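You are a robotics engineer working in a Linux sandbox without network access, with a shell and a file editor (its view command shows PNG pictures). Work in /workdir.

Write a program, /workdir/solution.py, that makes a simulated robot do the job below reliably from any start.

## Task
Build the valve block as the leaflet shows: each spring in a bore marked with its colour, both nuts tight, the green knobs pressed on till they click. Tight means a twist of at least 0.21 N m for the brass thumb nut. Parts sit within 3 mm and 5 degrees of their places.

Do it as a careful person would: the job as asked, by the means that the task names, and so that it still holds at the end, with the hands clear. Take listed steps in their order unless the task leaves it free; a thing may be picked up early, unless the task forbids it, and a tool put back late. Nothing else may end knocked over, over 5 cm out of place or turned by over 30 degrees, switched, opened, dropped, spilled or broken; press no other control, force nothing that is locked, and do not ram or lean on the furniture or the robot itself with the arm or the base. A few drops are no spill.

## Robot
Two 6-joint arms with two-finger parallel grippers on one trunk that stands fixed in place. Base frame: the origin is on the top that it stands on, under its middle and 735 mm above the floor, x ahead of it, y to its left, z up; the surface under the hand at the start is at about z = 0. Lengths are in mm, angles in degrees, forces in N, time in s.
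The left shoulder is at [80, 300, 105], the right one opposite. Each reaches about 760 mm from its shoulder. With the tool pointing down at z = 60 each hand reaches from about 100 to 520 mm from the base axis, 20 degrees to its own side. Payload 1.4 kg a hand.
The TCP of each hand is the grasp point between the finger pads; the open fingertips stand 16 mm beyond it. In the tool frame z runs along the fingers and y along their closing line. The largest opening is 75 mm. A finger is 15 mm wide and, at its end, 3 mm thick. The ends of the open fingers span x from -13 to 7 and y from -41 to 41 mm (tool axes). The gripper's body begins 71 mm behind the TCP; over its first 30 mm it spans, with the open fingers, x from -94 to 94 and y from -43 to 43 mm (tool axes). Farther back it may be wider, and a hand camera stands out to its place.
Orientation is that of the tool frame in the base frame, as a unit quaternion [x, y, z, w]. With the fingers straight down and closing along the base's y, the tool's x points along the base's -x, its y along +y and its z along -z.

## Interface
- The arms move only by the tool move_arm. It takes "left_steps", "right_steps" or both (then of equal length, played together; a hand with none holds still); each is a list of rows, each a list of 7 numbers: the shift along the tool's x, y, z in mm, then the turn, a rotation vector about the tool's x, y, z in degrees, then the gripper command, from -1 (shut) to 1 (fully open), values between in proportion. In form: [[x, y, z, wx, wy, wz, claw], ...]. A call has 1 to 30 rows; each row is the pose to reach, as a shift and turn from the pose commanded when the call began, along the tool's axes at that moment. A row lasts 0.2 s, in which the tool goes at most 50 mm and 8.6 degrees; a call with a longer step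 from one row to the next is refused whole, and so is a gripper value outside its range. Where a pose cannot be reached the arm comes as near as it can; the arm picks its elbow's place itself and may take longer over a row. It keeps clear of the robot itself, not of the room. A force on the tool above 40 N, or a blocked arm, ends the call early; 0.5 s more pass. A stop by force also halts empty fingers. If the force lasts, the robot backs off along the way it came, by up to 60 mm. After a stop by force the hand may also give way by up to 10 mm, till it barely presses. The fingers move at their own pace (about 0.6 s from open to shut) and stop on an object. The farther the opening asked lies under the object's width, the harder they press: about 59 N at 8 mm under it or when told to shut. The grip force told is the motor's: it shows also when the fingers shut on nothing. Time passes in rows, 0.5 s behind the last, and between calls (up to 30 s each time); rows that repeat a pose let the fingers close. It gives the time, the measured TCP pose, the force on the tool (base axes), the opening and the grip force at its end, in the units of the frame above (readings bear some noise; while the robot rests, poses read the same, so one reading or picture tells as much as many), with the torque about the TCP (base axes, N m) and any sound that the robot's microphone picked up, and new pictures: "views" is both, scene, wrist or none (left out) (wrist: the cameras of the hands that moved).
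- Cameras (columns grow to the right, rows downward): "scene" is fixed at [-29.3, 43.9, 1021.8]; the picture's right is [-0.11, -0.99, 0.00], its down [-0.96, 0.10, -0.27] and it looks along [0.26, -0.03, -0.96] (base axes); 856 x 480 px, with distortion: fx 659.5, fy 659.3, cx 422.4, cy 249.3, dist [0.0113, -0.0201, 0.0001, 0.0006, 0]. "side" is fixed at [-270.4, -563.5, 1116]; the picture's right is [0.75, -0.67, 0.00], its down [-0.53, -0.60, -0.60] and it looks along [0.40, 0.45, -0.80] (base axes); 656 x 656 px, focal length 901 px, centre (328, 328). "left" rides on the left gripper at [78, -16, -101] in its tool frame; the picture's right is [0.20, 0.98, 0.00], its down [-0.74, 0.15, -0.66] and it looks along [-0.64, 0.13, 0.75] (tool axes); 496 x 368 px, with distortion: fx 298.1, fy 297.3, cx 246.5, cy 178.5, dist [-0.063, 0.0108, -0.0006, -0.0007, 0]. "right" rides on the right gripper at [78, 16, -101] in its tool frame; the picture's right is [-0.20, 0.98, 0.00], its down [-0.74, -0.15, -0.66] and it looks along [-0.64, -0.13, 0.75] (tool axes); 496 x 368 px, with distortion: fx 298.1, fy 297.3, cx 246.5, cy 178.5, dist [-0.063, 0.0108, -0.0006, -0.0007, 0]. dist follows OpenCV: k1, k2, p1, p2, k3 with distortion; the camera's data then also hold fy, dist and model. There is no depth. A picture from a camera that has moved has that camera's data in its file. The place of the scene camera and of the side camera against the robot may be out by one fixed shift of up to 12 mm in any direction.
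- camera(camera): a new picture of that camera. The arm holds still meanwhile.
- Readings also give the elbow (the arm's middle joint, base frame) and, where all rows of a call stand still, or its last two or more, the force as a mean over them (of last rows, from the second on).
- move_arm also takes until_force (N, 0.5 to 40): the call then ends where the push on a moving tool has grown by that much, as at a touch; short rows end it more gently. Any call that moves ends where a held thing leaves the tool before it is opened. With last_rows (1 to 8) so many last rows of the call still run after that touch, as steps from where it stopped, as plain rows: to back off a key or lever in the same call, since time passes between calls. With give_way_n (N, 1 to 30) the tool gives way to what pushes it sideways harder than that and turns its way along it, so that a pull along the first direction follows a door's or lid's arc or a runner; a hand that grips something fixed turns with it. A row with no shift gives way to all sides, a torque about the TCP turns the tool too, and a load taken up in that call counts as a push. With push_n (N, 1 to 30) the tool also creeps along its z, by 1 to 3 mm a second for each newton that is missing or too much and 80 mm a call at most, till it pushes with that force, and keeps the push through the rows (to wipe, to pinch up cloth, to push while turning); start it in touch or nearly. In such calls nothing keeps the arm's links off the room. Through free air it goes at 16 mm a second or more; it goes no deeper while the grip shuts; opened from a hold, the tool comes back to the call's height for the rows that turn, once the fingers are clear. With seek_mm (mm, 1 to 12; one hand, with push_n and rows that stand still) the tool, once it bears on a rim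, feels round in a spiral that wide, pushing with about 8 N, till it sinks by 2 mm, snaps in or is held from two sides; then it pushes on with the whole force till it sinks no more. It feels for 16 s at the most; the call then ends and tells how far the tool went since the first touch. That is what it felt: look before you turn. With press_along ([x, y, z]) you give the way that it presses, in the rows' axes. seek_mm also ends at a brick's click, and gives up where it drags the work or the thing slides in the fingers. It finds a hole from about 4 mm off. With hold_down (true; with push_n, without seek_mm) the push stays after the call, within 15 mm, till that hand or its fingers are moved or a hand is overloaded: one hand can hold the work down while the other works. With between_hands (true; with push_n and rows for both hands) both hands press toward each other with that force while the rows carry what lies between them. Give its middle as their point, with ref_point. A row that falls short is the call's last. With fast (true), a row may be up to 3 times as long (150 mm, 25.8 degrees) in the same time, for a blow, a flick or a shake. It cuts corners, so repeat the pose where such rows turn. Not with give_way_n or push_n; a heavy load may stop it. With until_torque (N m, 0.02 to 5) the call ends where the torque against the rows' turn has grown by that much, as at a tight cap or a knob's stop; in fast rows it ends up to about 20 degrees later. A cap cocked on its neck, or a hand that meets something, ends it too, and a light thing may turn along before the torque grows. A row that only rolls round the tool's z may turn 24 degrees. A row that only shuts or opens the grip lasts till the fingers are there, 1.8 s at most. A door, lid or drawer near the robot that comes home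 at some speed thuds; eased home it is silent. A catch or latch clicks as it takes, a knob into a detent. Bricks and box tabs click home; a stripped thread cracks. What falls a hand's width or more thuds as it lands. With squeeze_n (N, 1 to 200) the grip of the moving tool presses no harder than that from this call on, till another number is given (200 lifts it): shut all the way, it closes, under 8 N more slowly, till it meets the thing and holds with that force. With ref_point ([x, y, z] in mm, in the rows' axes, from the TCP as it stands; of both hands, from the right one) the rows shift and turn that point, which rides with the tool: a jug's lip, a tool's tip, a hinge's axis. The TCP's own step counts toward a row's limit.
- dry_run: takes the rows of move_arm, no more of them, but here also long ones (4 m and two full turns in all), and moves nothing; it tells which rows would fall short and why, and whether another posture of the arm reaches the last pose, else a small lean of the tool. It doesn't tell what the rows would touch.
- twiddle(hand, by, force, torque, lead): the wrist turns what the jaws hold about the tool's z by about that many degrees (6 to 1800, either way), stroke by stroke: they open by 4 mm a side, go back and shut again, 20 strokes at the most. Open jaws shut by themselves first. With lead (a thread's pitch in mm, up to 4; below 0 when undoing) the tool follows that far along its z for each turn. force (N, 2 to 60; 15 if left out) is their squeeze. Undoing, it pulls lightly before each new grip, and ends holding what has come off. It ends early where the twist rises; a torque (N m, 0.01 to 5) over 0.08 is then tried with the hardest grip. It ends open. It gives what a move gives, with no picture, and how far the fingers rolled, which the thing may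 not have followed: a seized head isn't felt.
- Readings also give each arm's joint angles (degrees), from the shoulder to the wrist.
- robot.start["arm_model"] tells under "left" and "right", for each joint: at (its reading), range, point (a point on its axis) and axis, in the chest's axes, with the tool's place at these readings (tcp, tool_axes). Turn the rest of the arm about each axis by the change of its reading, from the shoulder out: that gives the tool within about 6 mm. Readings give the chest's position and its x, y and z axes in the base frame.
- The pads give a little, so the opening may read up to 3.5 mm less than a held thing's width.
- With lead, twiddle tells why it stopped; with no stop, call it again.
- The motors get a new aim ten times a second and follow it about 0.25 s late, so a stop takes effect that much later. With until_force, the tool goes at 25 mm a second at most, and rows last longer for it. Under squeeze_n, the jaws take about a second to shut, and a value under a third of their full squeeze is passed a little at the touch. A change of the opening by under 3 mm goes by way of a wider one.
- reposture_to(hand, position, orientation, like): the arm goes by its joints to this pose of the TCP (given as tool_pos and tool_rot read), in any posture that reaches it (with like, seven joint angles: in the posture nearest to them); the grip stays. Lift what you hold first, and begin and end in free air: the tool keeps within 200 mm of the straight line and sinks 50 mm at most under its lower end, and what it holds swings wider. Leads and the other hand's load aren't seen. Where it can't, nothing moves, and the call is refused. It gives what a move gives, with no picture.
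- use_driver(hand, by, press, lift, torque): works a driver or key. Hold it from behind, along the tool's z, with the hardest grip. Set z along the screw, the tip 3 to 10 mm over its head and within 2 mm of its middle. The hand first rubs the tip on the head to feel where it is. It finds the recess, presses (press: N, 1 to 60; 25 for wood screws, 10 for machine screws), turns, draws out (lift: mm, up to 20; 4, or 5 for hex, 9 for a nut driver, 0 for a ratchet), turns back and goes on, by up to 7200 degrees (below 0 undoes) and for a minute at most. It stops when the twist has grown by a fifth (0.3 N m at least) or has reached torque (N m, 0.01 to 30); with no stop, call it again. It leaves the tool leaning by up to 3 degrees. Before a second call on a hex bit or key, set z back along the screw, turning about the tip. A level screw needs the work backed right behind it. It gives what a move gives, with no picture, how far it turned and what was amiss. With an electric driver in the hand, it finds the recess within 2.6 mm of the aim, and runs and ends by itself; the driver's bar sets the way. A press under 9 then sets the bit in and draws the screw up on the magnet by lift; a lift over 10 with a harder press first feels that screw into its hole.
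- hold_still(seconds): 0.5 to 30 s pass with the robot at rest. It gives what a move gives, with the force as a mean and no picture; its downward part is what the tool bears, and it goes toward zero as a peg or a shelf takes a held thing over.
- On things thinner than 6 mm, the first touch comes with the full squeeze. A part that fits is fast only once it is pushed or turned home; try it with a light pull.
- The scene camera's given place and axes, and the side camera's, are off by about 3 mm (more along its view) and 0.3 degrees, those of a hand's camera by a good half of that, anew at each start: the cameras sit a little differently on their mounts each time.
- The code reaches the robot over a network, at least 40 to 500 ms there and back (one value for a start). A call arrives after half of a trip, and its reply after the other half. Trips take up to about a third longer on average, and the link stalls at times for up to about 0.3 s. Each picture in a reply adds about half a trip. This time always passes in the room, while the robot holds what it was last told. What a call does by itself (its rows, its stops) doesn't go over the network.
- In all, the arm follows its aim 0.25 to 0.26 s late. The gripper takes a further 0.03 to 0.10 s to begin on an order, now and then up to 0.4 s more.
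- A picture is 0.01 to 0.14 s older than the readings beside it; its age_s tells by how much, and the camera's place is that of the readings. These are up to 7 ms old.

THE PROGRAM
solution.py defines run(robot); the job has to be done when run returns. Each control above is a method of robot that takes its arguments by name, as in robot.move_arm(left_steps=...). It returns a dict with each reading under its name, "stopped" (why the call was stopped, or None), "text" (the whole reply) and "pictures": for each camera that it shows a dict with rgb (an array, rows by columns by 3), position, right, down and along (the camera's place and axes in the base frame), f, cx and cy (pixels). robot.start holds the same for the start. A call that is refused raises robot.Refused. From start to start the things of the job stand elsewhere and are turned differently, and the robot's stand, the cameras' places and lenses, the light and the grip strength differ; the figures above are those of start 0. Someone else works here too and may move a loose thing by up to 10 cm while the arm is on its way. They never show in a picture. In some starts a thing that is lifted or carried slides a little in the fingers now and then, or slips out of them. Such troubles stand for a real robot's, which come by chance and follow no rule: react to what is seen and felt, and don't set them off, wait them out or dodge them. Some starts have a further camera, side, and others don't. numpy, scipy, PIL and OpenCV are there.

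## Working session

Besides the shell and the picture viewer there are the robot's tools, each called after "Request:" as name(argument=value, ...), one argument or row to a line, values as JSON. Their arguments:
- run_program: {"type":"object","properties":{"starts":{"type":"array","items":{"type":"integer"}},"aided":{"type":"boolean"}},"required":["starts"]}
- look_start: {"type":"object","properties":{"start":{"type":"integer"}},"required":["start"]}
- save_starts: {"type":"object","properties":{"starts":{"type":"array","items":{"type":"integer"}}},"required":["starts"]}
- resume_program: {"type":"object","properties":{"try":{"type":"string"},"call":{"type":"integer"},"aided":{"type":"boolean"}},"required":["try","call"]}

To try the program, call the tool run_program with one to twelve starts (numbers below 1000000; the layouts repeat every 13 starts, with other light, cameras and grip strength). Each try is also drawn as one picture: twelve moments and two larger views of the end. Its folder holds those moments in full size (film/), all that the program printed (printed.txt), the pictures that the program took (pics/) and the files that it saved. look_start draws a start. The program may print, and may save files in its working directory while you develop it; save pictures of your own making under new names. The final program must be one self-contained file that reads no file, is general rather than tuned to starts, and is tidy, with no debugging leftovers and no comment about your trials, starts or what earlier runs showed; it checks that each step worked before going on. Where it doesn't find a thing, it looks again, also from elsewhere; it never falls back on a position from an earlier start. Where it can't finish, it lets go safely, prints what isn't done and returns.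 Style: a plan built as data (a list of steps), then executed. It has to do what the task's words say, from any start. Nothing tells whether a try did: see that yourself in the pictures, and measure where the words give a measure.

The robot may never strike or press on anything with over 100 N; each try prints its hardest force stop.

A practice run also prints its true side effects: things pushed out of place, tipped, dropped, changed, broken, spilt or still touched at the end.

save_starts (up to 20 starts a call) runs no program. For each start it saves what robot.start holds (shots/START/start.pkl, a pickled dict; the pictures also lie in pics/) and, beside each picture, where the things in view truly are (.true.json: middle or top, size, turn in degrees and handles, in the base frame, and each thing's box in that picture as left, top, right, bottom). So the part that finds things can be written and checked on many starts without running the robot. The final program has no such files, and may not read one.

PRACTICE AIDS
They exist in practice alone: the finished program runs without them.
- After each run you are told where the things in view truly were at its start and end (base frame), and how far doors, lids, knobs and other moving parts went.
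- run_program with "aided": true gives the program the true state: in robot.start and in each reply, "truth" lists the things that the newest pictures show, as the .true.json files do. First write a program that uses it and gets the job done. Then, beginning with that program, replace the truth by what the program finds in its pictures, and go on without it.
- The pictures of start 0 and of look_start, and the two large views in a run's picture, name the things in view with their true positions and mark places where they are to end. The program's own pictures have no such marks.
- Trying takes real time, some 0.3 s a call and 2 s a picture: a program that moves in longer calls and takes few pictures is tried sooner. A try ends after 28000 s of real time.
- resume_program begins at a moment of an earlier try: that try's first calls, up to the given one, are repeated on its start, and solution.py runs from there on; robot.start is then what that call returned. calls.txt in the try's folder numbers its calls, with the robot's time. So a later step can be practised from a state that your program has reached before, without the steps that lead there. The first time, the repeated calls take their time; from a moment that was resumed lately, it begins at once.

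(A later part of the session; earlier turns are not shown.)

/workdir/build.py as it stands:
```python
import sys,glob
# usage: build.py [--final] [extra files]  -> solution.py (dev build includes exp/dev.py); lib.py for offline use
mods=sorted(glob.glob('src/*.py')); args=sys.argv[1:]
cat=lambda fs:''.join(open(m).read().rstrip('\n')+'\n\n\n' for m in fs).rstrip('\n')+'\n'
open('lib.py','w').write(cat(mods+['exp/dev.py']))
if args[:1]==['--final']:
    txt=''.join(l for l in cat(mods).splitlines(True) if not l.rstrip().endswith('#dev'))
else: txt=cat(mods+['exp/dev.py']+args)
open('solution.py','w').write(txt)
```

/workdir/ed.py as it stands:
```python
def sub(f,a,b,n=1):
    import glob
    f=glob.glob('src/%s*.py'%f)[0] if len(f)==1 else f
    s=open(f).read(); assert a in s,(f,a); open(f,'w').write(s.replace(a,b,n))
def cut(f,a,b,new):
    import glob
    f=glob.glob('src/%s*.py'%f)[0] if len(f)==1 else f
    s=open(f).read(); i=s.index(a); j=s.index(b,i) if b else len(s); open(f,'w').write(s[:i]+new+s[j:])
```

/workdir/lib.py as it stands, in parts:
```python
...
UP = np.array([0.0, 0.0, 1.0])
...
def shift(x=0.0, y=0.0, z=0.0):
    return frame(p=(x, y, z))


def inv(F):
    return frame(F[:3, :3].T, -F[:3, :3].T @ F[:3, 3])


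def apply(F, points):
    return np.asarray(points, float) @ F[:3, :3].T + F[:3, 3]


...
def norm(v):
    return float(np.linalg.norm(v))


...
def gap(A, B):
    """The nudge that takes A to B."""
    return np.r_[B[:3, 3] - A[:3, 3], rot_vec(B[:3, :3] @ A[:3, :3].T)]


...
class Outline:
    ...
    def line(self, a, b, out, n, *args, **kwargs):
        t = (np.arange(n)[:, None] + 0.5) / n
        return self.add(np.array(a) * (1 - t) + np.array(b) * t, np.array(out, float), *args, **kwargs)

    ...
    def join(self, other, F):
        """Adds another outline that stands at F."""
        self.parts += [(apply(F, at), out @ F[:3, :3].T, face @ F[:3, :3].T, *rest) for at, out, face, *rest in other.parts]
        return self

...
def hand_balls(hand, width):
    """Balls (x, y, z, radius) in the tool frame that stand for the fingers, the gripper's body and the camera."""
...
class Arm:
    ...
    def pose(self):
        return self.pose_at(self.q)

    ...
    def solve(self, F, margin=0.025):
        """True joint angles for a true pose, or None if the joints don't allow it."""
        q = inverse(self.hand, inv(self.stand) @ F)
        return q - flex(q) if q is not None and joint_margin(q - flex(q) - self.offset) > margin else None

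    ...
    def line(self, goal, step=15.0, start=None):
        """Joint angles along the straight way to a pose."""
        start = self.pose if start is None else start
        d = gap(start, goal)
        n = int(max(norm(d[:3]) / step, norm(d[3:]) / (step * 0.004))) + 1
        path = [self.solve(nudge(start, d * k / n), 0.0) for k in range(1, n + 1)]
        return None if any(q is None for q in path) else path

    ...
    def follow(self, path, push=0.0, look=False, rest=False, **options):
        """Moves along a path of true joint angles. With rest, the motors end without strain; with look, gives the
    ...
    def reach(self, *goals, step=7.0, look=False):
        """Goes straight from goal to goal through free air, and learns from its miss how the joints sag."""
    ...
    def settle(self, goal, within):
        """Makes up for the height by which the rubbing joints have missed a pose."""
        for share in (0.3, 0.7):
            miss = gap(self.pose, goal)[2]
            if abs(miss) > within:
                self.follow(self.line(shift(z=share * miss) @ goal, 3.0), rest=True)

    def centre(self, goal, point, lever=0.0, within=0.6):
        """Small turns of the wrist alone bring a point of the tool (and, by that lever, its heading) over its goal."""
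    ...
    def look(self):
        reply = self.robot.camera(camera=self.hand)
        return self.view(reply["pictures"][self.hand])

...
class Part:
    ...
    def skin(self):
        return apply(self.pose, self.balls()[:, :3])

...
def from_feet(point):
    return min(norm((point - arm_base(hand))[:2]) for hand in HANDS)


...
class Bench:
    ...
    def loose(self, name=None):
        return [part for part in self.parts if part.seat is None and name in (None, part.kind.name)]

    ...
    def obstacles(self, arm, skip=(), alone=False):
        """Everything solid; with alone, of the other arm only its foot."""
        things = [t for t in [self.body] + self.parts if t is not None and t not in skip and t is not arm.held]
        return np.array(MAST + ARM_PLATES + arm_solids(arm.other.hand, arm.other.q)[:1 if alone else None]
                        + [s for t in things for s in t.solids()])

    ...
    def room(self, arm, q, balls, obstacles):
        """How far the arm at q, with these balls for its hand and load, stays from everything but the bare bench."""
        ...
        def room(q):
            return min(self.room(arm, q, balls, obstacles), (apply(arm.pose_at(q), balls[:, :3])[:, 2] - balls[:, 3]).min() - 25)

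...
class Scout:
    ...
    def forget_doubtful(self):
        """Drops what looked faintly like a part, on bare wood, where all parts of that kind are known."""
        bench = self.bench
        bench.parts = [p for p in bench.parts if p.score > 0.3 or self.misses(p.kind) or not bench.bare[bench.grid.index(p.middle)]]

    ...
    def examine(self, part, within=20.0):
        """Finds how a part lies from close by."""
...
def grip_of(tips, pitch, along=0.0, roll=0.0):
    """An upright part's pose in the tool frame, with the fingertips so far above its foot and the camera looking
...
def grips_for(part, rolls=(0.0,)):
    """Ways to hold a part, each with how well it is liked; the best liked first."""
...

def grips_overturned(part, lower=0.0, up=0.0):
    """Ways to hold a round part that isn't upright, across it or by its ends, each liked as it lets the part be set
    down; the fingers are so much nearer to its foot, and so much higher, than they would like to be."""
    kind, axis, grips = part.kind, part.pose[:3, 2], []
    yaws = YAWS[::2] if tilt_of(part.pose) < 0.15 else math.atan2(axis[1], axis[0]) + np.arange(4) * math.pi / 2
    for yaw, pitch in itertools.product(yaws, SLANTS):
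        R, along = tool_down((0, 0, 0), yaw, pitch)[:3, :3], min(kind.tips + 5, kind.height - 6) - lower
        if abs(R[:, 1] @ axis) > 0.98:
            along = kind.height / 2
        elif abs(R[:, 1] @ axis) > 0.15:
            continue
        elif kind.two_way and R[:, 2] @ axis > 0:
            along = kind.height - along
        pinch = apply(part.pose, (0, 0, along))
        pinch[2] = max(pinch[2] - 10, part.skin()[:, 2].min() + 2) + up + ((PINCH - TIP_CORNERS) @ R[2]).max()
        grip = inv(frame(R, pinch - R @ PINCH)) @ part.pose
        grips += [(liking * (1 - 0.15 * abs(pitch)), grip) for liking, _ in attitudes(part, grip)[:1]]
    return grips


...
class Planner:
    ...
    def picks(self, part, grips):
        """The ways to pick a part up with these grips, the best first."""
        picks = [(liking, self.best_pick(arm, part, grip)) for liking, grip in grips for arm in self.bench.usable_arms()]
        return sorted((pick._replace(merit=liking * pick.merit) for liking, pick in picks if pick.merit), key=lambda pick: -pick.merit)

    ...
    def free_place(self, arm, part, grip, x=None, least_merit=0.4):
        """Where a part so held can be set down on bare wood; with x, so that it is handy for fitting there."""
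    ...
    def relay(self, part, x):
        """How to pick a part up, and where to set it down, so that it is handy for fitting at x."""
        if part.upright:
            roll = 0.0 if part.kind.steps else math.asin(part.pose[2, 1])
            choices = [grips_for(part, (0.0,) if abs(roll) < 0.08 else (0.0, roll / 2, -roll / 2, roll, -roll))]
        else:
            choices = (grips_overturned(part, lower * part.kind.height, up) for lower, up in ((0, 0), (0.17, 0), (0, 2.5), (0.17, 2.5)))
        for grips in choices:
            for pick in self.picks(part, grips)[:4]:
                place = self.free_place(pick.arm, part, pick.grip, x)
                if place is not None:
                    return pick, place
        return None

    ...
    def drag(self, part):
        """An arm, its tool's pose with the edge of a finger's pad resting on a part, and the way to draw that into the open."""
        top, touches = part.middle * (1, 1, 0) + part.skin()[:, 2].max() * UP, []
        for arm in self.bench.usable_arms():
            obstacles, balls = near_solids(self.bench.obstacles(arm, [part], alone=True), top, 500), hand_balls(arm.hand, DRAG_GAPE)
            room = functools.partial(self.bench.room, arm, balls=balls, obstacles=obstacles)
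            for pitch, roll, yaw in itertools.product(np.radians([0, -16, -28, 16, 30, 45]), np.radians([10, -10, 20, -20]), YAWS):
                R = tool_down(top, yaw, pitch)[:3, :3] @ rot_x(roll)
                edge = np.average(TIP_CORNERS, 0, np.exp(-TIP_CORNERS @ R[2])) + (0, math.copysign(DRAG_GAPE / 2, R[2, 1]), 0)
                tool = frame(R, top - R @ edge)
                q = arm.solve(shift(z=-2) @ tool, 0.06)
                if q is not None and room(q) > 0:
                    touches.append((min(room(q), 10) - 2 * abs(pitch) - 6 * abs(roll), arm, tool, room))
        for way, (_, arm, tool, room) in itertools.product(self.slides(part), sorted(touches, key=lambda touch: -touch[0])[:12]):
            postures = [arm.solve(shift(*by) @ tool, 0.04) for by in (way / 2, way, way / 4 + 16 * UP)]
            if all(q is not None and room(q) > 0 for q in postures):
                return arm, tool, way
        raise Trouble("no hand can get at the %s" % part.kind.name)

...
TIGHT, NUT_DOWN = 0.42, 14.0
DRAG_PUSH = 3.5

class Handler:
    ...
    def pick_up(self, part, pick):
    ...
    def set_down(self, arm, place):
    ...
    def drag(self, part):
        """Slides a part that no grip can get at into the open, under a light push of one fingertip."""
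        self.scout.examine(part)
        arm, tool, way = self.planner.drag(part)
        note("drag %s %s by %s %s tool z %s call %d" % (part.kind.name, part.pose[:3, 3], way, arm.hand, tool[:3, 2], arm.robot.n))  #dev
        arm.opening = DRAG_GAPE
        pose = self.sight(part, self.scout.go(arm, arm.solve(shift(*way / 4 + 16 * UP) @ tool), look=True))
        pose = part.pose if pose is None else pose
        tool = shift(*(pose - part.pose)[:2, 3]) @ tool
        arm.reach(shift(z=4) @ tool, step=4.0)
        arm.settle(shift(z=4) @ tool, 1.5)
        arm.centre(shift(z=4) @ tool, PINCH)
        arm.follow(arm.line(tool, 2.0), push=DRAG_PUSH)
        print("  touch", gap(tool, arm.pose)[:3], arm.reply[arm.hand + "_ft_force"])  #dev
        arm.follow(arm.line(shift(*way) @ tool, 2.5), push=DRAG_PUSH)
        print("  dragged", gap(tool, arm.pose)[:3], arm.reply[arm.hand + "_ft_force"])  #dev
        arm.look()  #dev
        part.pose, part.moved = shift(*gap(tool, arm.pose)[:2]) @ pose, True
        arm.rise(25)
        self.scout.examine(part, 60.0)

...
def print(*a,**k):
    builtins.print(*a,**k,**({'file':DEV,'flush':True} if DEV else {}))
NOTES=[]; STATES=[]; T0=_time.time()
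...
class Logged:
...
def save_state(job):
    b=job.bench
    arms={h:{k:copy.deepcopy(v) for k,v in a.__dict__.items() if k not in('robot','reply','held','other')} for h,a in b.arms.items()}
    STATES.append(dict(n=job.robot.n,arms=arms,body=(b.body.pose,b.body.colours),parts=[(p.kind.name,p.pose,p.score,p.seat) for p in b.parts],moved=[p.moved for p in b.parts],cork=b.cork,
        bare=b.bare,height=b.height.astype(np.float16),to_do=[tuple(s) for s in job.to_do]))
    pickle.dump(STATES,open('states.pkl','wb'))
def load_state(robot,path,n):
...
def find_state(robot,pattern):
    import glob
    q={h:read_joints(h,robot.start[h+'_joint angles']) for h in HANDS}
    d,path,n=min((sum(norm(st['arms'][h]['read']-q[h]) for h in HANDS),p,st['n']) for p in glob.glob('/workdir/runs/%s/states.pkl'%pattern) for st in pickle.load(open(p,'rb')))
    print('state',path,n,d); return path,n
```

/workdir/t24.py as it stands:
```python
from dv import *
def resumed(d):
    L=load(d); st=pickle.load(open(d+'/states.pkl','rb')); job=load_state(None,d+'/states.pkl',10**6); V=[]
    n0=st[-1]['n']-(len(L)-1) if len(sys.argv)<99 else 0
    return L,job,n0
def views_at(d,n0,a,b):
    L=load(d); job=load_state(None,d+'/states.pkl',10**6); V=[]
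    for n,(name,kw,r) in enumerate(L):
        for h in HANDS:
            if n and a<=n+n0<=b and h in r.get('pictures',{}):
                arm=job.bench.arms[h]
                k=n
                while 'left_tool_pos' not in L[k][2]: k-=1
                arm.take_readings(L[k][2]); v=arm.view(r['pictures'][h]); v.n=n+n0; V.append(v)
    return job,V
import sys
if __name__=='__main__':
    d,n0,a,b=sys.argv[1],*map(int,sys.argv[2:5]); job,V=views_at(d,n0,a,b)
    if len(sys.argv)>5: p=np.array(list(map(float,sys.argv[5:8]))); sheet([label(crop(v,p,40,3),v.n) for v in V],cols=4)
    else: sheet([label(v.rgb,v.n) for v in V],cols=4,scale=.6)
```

```bash
cd /workdir && cat > e.py <<'E'
from ed import *
sub('k','''def grips_overturned(''','''def grips_by_rim(part):
    """Ways to hold an upright round part with the fingertips' corners alone, which need the least room behind it."""
    return [(1 - along / 30, grip_of(part.kind.tips + 2, pitch, along)) for pitch in np.radians([-16, -25, -33, -40]) for along in (4, 7, 10)]


def grips_overturned(''')
sub('k','''            choices = [grips_for(part, (0.0,) if abs(roll) < 0.08 else (0.0, roll / 2, -roll / 2, roll, -roll))]
''','''            choices = [grips_for(part, (0.0,) if abs(roll) < 0.08 else (0.0, roll / 2, -roll / 2, roll, -roll))]
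            choices += [grips_by_rim(part)] if part.kind.steps else []
''')
sub('k','np.radians([0, -16, -28, 16, 30, 45]), np.radians([10, -10, 20, -20])','np.radians([-22, -32, 22, 32, 45]), np.radians([6, -6, 15, -15, 25, -25])')
sub('k','min(room(q), 10) - 2 * abs(pitch) - 6 * abs(roll)','min(room(q), 10) - 6 * abs(roll)')
sub('k',"with the edge of a finger's pad resting on a part,","with a fingertip's corner on a part's middle, or in its hole,")
cut('l','        arm.reach(shift(z=4) @ tool, step=4.0)\n        arm.settle','        print("  touch"','''        arm.reach(shift(z=3) @ tool, step=4.0)
        arm.settle(shift(z=3) @ tool, 1.5)
        arm.centre(shift(z=3) @ tool, apply(inv(tool), (*pose[:2, 3], part.skin()[:, 2].max())))
        print("  over", gap(tool, arm.pose)[:3])  #dev
        arm.follow(arm.line(shift(z=-4) @ tool, 1.5))
        arm.look()  #dev
''')
sub('l','arm.follow(arm.line(shift(*way) @ tool, 2.5), push=DRAG_PUSH)','arm.follow(arm.line(shift(*way - 3 * UP) @ tool, 2.5), push=DRAG_PUSH)')
sub('l','DRAG_PUSH = 3.5','DRAG_PUSH = 1.5')
E
python3 e.py && cat > exp/e24.py <<'E'


def run(robot):
    robot=Logged(robot); path,n=find_state(robot,'029_*'); job=load_state(robot,path,n); save_state(job)
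    b,H,sc=job.bench,job.handler,job.scout; sc.forget_doubtful(); x=job.to_do[0].x
    part=min((p for p in b.loose() if p.score>.6),key=lambda p:from_feet(p.middle))
    try:
        if '70' in path:
          for k in range(3):
            before=part.middle; H.drag(part); builtins.print(part.kind.name,'moved',part.middle-before,part.pose[:3,2],robot.n)
            if norm(part.middle-before)>15: break
        else:
            pick=job.planner.picks(part,[g for g in grips_by_rim(part) if g[0]<.7])[0]; place=job.planner.free_place(pick.arm,part,pick.grip,x)
            H.pick_up(part,pick); H.set_down(pick.arm,place); before=part.middle; sc.examine(part); builtins.print(part.kind.name,'set',before,part.middle,part.pose[:3,2],robot.n)
    except Trouble as e: builtins.print('ERR',e,robot.n)
    builtins.print('\n'.join(NOTES))
E
python3 build.py exp/e24.py; cat > t35.py <<'E'
from dv import *
import pickle,sys,time
for s,n in ((70,403),(66,684),(76,268)):
    job=load_state(None,'runs/029_start%d/states.pkl'%s,n); b=job.bench; job.scout.forget_doubtful()
    for part in b.loose():
        if from_feet(part.middle)<120 and part.score>.6:
            if s==70: part.pose=shift(139,-320.5,0)
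            x=job.to_do[0].x; t=time.time()
            print(s,part.kind.name,part.middle,'relay',job.planner.relay(part,x) is not None,[round(p.merit,2) for p in job.planner.picks(part,[g for g in grips_by_rim(part) if g[0]<.7])],time.time()-t)
            t=time.time()
            try:
                arm,tool,way=job.planner.drag(part)
                print('   drag',arm.hand,tool[:3,:3].T.ravel(),way,b.room(arm,arm.solve(tool),hand_balls(arm.hand,24.),b.obstacles(arm,[part],alone=True)),time.time()-t)
            except Trouble as e: print(e)
E
python3 t35.py
```

```text
70 nut [ 139.  -320.5    8. ] relay False [] 8.661896228790283
   drag right [-0.46 -0.8  -0.37 -0.86  0.32  0.39 -0.2   0.51 -0.84] [35.69 -4.7   0.  ] 7.367649018014214 1.597214698791504
66 knob [  72.  -418.     7.5] relay True [np.float64(0.48), np.float64(0.42), np.float64(0.36), np.float64(0.32)] 8.751571416854858
   drag right [-0.91 -0.16  0.37 -0.    0.92  0.39 -0.41  0.36 -0.84] [ -4.7  -35.69   0.  ] 5.864048095969736 1.6421480178833008
76 nut [ 148. -300.    8.] relay True [np.float64(0.52), np.float64(0.26), np.float64(0.18), np.float64(0.17)] 5.7351813316345215
   drag left [ 0.12  0.7  -0.71  0.97 -0.25 -0.07 -0.23 -0.67 -0.7 ] [35.69  4.7   0.  ] 17.6016820386126 1.676306962966919
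```

Request:
resume_program(
  try="029_start70",
  call=403,
)

```text
start 70: the program ran to its end; ended at 1267 s after 42 calls; force stops 0; side effects: none; picture: runs/034_start70/film.png
truly, at the start (base frame, mm): valve liner middle [173.0, -152.0, 22.0], turned 137.0 degrees; valve spring middle [252.0, -412.0, 29.0], turned -105.0 degrees; valve spool middle [313.0, -387.0, 37.0], turned -105.0 degrees; valve liner middle [404.0, -118.0, 22.0], turned -130.0 degrees; valve spring middle [263.0, -373.0, 29.0], turned -105.0 degrees; valve spool middle [303.0, -426.0, 37.0], turned -105.0 degrees; valve liner middle [188.0, -38.0, 22.0], turned -126.0 degrees; valve spring middle [242.0, -451.0, 29.0], turned -105.0 degrees; valve spool middle [292.0, -464.0, 37.0], turned -105.0 degrees; valve liner middle [247.0, 139.0, 22.0], turned 95.0 degrees; valve spring middle [232.0, -489.0, 29.0], turned -105.0 degrees; valve spool middle [282.0, -503.0, 37.0], turned -105.0 degrees; fibre gasket middle [343.0, 43.0, 15.0], turned -84.0 degrees; valve cover middle [112.0, 39.0, 6.0], turned 88.0 degrees; spool knob middle [406.0, -473.0, 8.0], turned 165.0 degrees; spool knob middle [204.0, -224.0, 8.0], turned 15.0 degrees
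truly, at the end (base frame, mm): valve spool middle [260.0, -182.0, 58.0], turned -85.0 degrees; valve spool middle [259.0, -220.0, 58.0], turned -75.0 degrees; valve spool middle [260.0, -257.0, 58.0], turned -65.0 degrees; valve spool middle [260.0, -143.0, 58.0], turned -65.0 degrees; fibre gasket middle [260.0, -200.0, 51.0], turned -90.0 degrees; valve cover middle [260.0, -201.0, 58.0], turned 90.0 degrees; spool knob middle [406.0, -473.0, 8.0], turned 165.0 degrees; spool knob middle [204.0, -224.0, 8.0], turned 15.0 degrees; spool knob middle [447.0, -334.0, 8.0], turned 99.0 degrees; spool knob middle [347.0, -600.0, 8.0], turned 68.0 degrees; brass thumb nut middle [179.0, -327.0, 8.0], turned -170.0 degrees; brass thumb nut middle [260.0, -300.0, 71.0], turned 65.0 degrees; valve body middle [260.0, -200.0, 41.0], turned -90.0 degrees; spool board middle [272.0, -438.0, 13.0], turned -105.0 degrees; base jaw middle [236.0, -645.0, 24.0], turned 0.0 degrees; gripper finger middle [324.0, -645.0, 8.0], turned 0.0 degrees
nut moved [ 9.09 -6.45  0.  ] [-0.  0.  1.] 427
nut moved [29.76 -3.81 -0.  ] [-0. -0.  1.] 445
drag nut [ 138.1  -320.35    0.  ] by [35.69 -4.7   0.  ] right tool z [-0.2   0.51 -0.84] call 409
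drag nut [ 148.69 -323.28    0.  ] by [35.69 -4.7   0.  ] right tool z [-0.28  0.27 -0.92] call 430
```

Request:
resume_program(
  try="029_start66",
  call=684,
)

```text
start 66: the program ran to its end; ended at 1899 s after 16 calls; force stops 0; side effects: none; picture: runs/035_start66/film.png
truly, at the start (base frame, mm): valve liner middle [281.0, 170.0, 22.0], turned -31.0 degrees; valve spring middle [284.0, -321.0, 29.0], turned -71.0 degrees; valve spool middle [320.0, -266.0, 37.0], turned -71.0 degrees; valve liner middle [329.0, -170.0, 22.0], turned -123.0 degrees; valve spring middle [271.0, -283.0, 29.0], turned -71.0 degrees; valve spool middle [333.0, -304.0, 37.0], turned -71.0 degrees; valve liner middle [58.0, 131.0, 22.0], turned 140.0 degrees; valve spring middle [296.0, -359.0, 29.0], turned -71.0 degrees; valve spool middle [346.0, -342.0, 37.0], turned -71.0 degrees; valve liner middle [221.0, 251.0, 22.0], turned -178.0 degrees; valve spring middle [309.0, -396.0, 29.0], turned -71.0 degrees; valve spool middle [359.0, -380.0, 37.0], turned -71.0 degrees; fibre gasket middle [349.0, 151.0, 21.0], turned -86.0 degrees; valve cover middle [311.0, 325.0, 15.0], turned -96.0 degrees; spool knob middle [73.0, -172.0, 8.0], turned 173.0 degrees; spool knob middle [475.0, -447.0, 8.0], turned -56.0 degrees
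truly, at the end (base frame, mm): valve spool middle [260.0, -157.0, 58.0], turned -82.0 degrees; valve spool middle [260.0, -43.0, 58.0], turned -61.0 degrees; fibre gasket middle [260.0, -101.0, 51.0], turned -90.0 degrees; valve cover middle [260.0, -100.0, 58.0], turned 90.0 degrees; spool knob middle [260.0, -81.0, 88.0], turned -88.0 degrees; spool knob middle [260.0, -119.0, 88.0], turned -37.0 degrees; spool knob middle [260.0, -157.0, 88.0], turned 111.0 degrees; spool knob middle [191.0, -99.0, 8.0], turned -144.0 degrees; brass thumb nut middle [260.0, 0.0, 71.0], turned 18.0 degrees; brass thumb nut middle [260.0, -200.0, 71.0], turned 54.0 degrees; valve body middle [260.0, -100.0, 41.0], turned -90.0 degrees; eight millimetre drill middle [190.0, 648.0, 53.0], turned -90.0 degrees; twelve millimetre drill middle [190.0, 686.0, 59.0], turned -90.0 degrees; drill block middle [190.0, 705.0, 16.0], turned -90.0 degrees; spool board middle [314.0, -331.0, 13.0], turned -71.0 degrees; cover rest middle [390.0, 154.0, 7.0], turned -86.0 degrees
knob set [189.92 -98.57   7.5 ] [189.74 -98.8    7.5 ] [-0. -0.  1.] 700
```

Request:
resume_program(
  try="029_start76",
  call=268,
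)

```text
start 76: the program ran to its end; ended at 836 s after 6 calls; force stops 0; side effects: none; picture: runs/036_start76/film.png
truly, at the start (base frame, mm): valve liner middle [113.0, 455.0, 22.0], turned 57.0 degrees; valve spring middle [234.0, -125.0, 29.0], turned -90.0 degrees; valve spool middle [286.0, -85.0, 37.0], turned -90.0 degrees; valve liner middle [337.0, 150.0, 22.0], turned 81.0 degrees; valve spring middle [234.0, -85.0, 29.0], turned -90.0 degrees; valve spool middle [286.0, -125.0, 37.0], turned -90.0 degrees; valve liner middle [399.0, 141.0, 22.0], turned 137.0 degrees; valve spring middle [234.0, -165.0, 29.0], turned -90.0 degrees; valve spool middle [286.0, -165.0, 37.0], turned -90.0 degrees; valve liner middle [345.0, 84.0, 22.0], turned 134.0 degrees; valve spring middle [234.0, -205.0, 29.0], turned -90.0 degrees; valve spool middle [286.0, -205.0, 37.0], turned -90.0 degrees; fibre gasket middle [351.0, 327.0, 15.0], turned -94.0 degrees; valve cover middle [265.0, 351.0, 6.0], turned 88.0 degrees; spool knob middle [365.0, -240.0, 8.0], turned 21.0 degrees; spool knob middle [400.0, -104.0, 8.0], turned 51.0 degrees
truly, at the end (base frame, mm): valve liner middle [260.0, 157.0, 30.0], turned -12.0 degrees; valve spring middle [259.0, 43.0, 17.0], turned -150.0 degrees; valve spool middle [260.0, 42.0, 58.0], turned -120.0 degrees; valve liner middle [260.0, 43.0, 30.0], turned 111.0 degrees; valve spring middle [259.0, 80.0, 17.0], turned -80.0 degrees; valve spool middle [260.0, 81.0, 58.0], turned -39.0 degrees; valve liner middle [260.0, 119.0, 30.0], turned 157.0 degrees; valve spring middle [259.0, 119.0, 17.0], turned -30.0 degrees; valve spool middle [260.0, 119.0, 58.0], turned -90.0 degrees; valve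 spring middle [259.0, 156.0, 17.0], turned -32.0 degrees; valve spool middle [260.0, 157.0, 58.0], turned -87.0 degrees; fibre gasket middle [260.0, 100.0, 51.0], turned 90.0 degrees; valve cover middle [260.0, 100.0, 58.0], turned -90.0 degrees; spool knob middle [365.0, -240.0, 8.0], turned 21.0 degrees; spool knob middle [400.0, -104.0, 8.0], turned 51.0 degrees; spool knob middle [463.0, -28.0, 8.0], turned 17.0 degrees
ERR the fingers missed the nut 274
```

```bash
cd /workdir; cut -c1-200 runs/036_start76/dev.txt; grep -v examine runs/034_start70/dev.txt | cut -c1-200; cut -c1-200 runs/035_start66/dev.txt; python3 t24.py runs/036_start76 268 268 275 148 -300 10
```

```text
state /workdir/runs/029_start76/states.pkl 268 0.017286602847614418
  pick nut right merit 0.52 score 0.66 [ 148. -300.    0.] tilt 16 yaw -40 gape 45 call 268
  sight nut 0.89 49 [-1.01  2.1   0.06] [-0.01 -0.01 -0.  ]
  reached [-0.08  0.87 -0.21]
  width 0.2 41.9 [-0.49  0.56 -0.11]
state /workdir/runs/029_start70/states.pkl 403 0.016408765640616746
## drag nut [ 138.1  -320.35    0.  ] by [35.69 -4.7   0.  ] right tool z [-0.2   0.51 -0.84] call 409
  sight nut 0.91 50 [ 1.53 -0.85  0.34] [ 0.05 -0.   -0.  ]
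  over [0.27 0.25 2.83]
  touch [-0.9   0.65 -4.15] [1.1, -0.2, 1.5]
  dragged [13.68 -1.88  0.99] [-8.2, -2.2, 2.3]
## drag nut [ 148.69 -323.28    0.  ] by [35.69 -4.7   0.  ] right tool z [-0.28  0.27 -0.92] call 430
  sight nut 0.77 33 [2.11 1.95 0.01] [0.   0.01 0.  ]
  over [-0.27  0.47  3.28]
  touch [-0.28  0.63 -3.1 ] [1.1, 0.7, 2.4]
  dragged [33.13 -5.99 -4.7 ] [-3.4, -0.5, 1.2]
state /workdir/runs/029_start66/states.pkl 684 0.019759514699032157
  pick knob right merit 0.48 score 0.88 [  72. -418.    0.] tilt 25 yaw -90 gape 40 call 684
  sight knob 0.91 40 [ 0.34 -0.66  0.09] [-0.03 -0.   -0.  ]
  reached [-0.31 -1.19 -0.06]
  width 19.4 54.7 [-0.41 -0.6   0.34]
  grip 0.76 29 [ 0.05 -0.04  0.21] [ 0.01 -0.08  0.  ] w 19.4 | slid 0.95 36 [-1.24 -0.33  2.59] -1.1
  grip 0.74 28 [-0.07  0.16  0.29] [ 0.02 -0.07  0.  ] w 19.7 | slid 1.0 38 [-1.16 -0.18  2.7 ] -0.1
  examine knob [189.92 -98.57   7.5 ] [(1.0, array([189.74, -98.8 ,   7.5 ]), array([-0., -0.,  1.]), 9)] call 700
```

View /workdir/runs/036_start76/film.png

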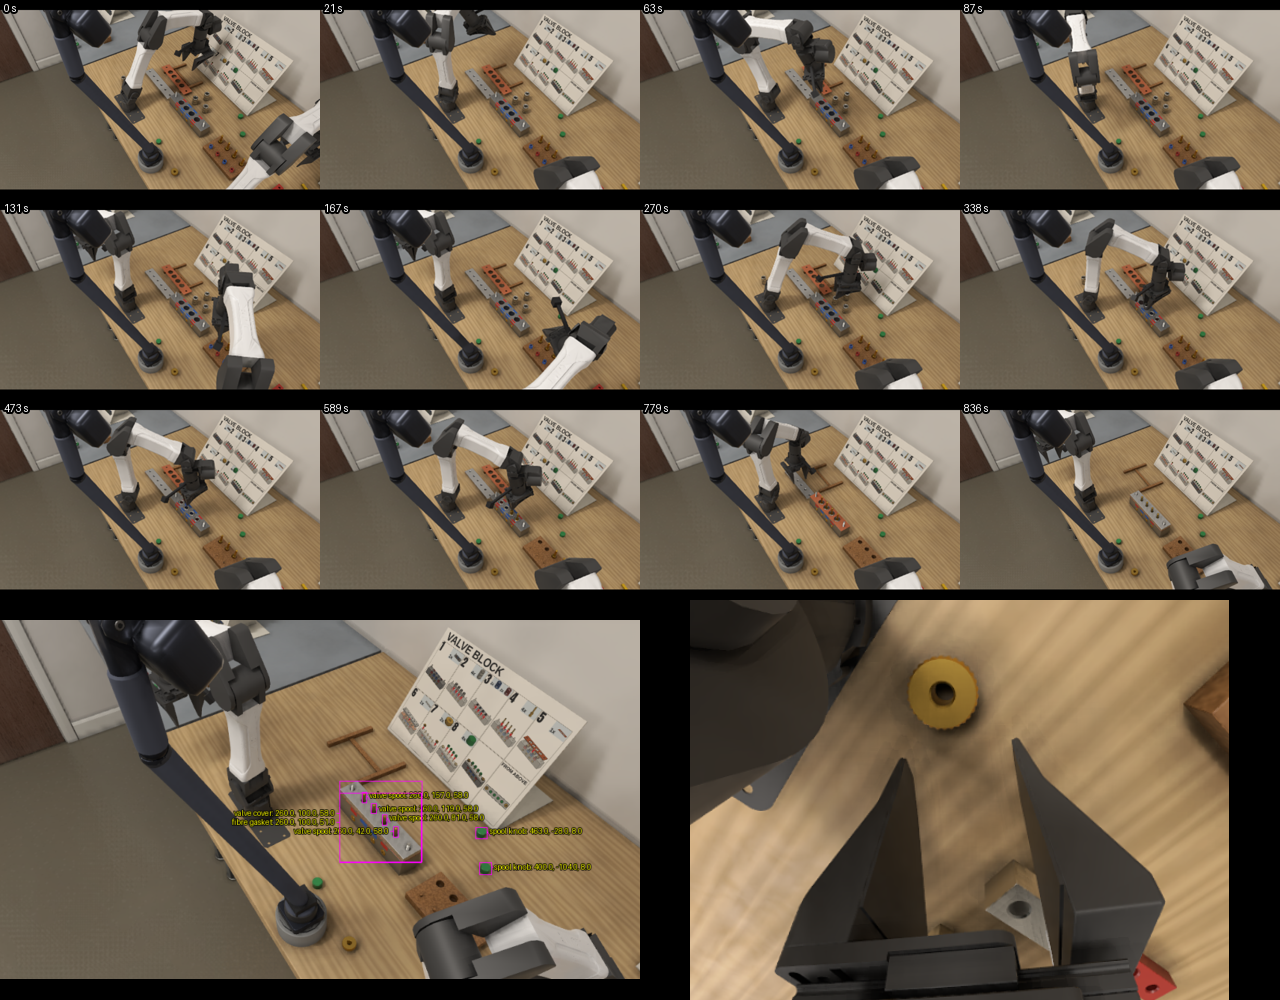

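```bash
cd /workdir && cat > e.py <<'E'
from ed import *
sub('k','''    """Ways to hold an upright round part with the fingertips' corners alone, which need the least room behind it."""
    return [(1 - along / 30, grip_of(part.kind.tips + 2, pitch, along)) for pitch in np.radians([-16, -25, -33, -40]) for along in (4, 7, 10)]''',
'''    """Ways to hold a knob with the fingertips' corners alone, which need the least room behind it; metal is too slippery."""
    return [(1 - along / 30, grip_of(part.kind.tips + 2, pitch, along)) for pitch in np.radians([-16, -25, -33, -40]) for along in (4, 7, 9)]''')
sub('k','choices += [grips_by_rim(part)] if part.kind.steps else []','choices += [grips_by_rim(part)] if part.kind.name == "knob" else []')
sub('l','''        arm.look()  #dev
''','',2)
E
python3 e.py && python3 build.py && grep -n "def drag" -A24 src/l_handle.py
```

```text
146:    def drag(self, part):
147-        """Slides a part that no grip can get at into the open, under a light push of one fingertip."""
148-        self.scout.examine(part)
149-        arm, tool, way = self.planner.drag(part)
150-        note("drag %s %s by %s %s tool z %s call %d" % (part.kind.name, part.pose[:3, 3], way, arm.hand, tool[:3, 2], arm.robot.n))  #dev
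151-        arm.opening = DRAG_GAPE
152-        pose = self.sight(part, self.scout.go(arm, arm.solve(shift(*way / 4 + 16 * UP) @ tool), look=True))
153-        pose = part.pose if pose is None else pose
154-        tool = shift(*(pose - part.pose)[:2, 3]) @ tool
155-        arm.reach(shift(z=3) @ tool, step=4.0)
156-        arm.settle(shift(z=3) @ tool, 1.5)
157-        arm.centre(shift(z=3) @ tool, apply(inv(tool), (*pose[:2, 3], part.skin()[:, 2].max())))
158-        print("  over", gap(tool, arm.pose)[:3])  #dev
159-        arm.follow(arm.line(shift(z=-4) @ tool, 1.5))
160-        print("  touch", gap(tool, arm.pose)[:3], arm.reply[arm.hand + "_ft_force"])  #dev
161-        arm.follow(arm.line(shift(*way - 3 * UP) @ tool, 2.5), push=DRAG_PUSH)
162-        print("  dragged", gap(tool, arm.pose)[:3], arm.reply[arm.hand + "_ft_force"])  #dev
163-        part.pose, part.moved = shift(*gap(tool, arm.pose)[:2]) @ pose, True
164-        arm.rise(25)
165-        self.scout.examine(part, 60.0)
166-
167-    # ------------------------------------------------------------ fitting
168-
169-    def fit_in(self, arm, x):
170-        """Brings the held part over its seat, feels it in, lets go, and gives the picture from above."""
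```

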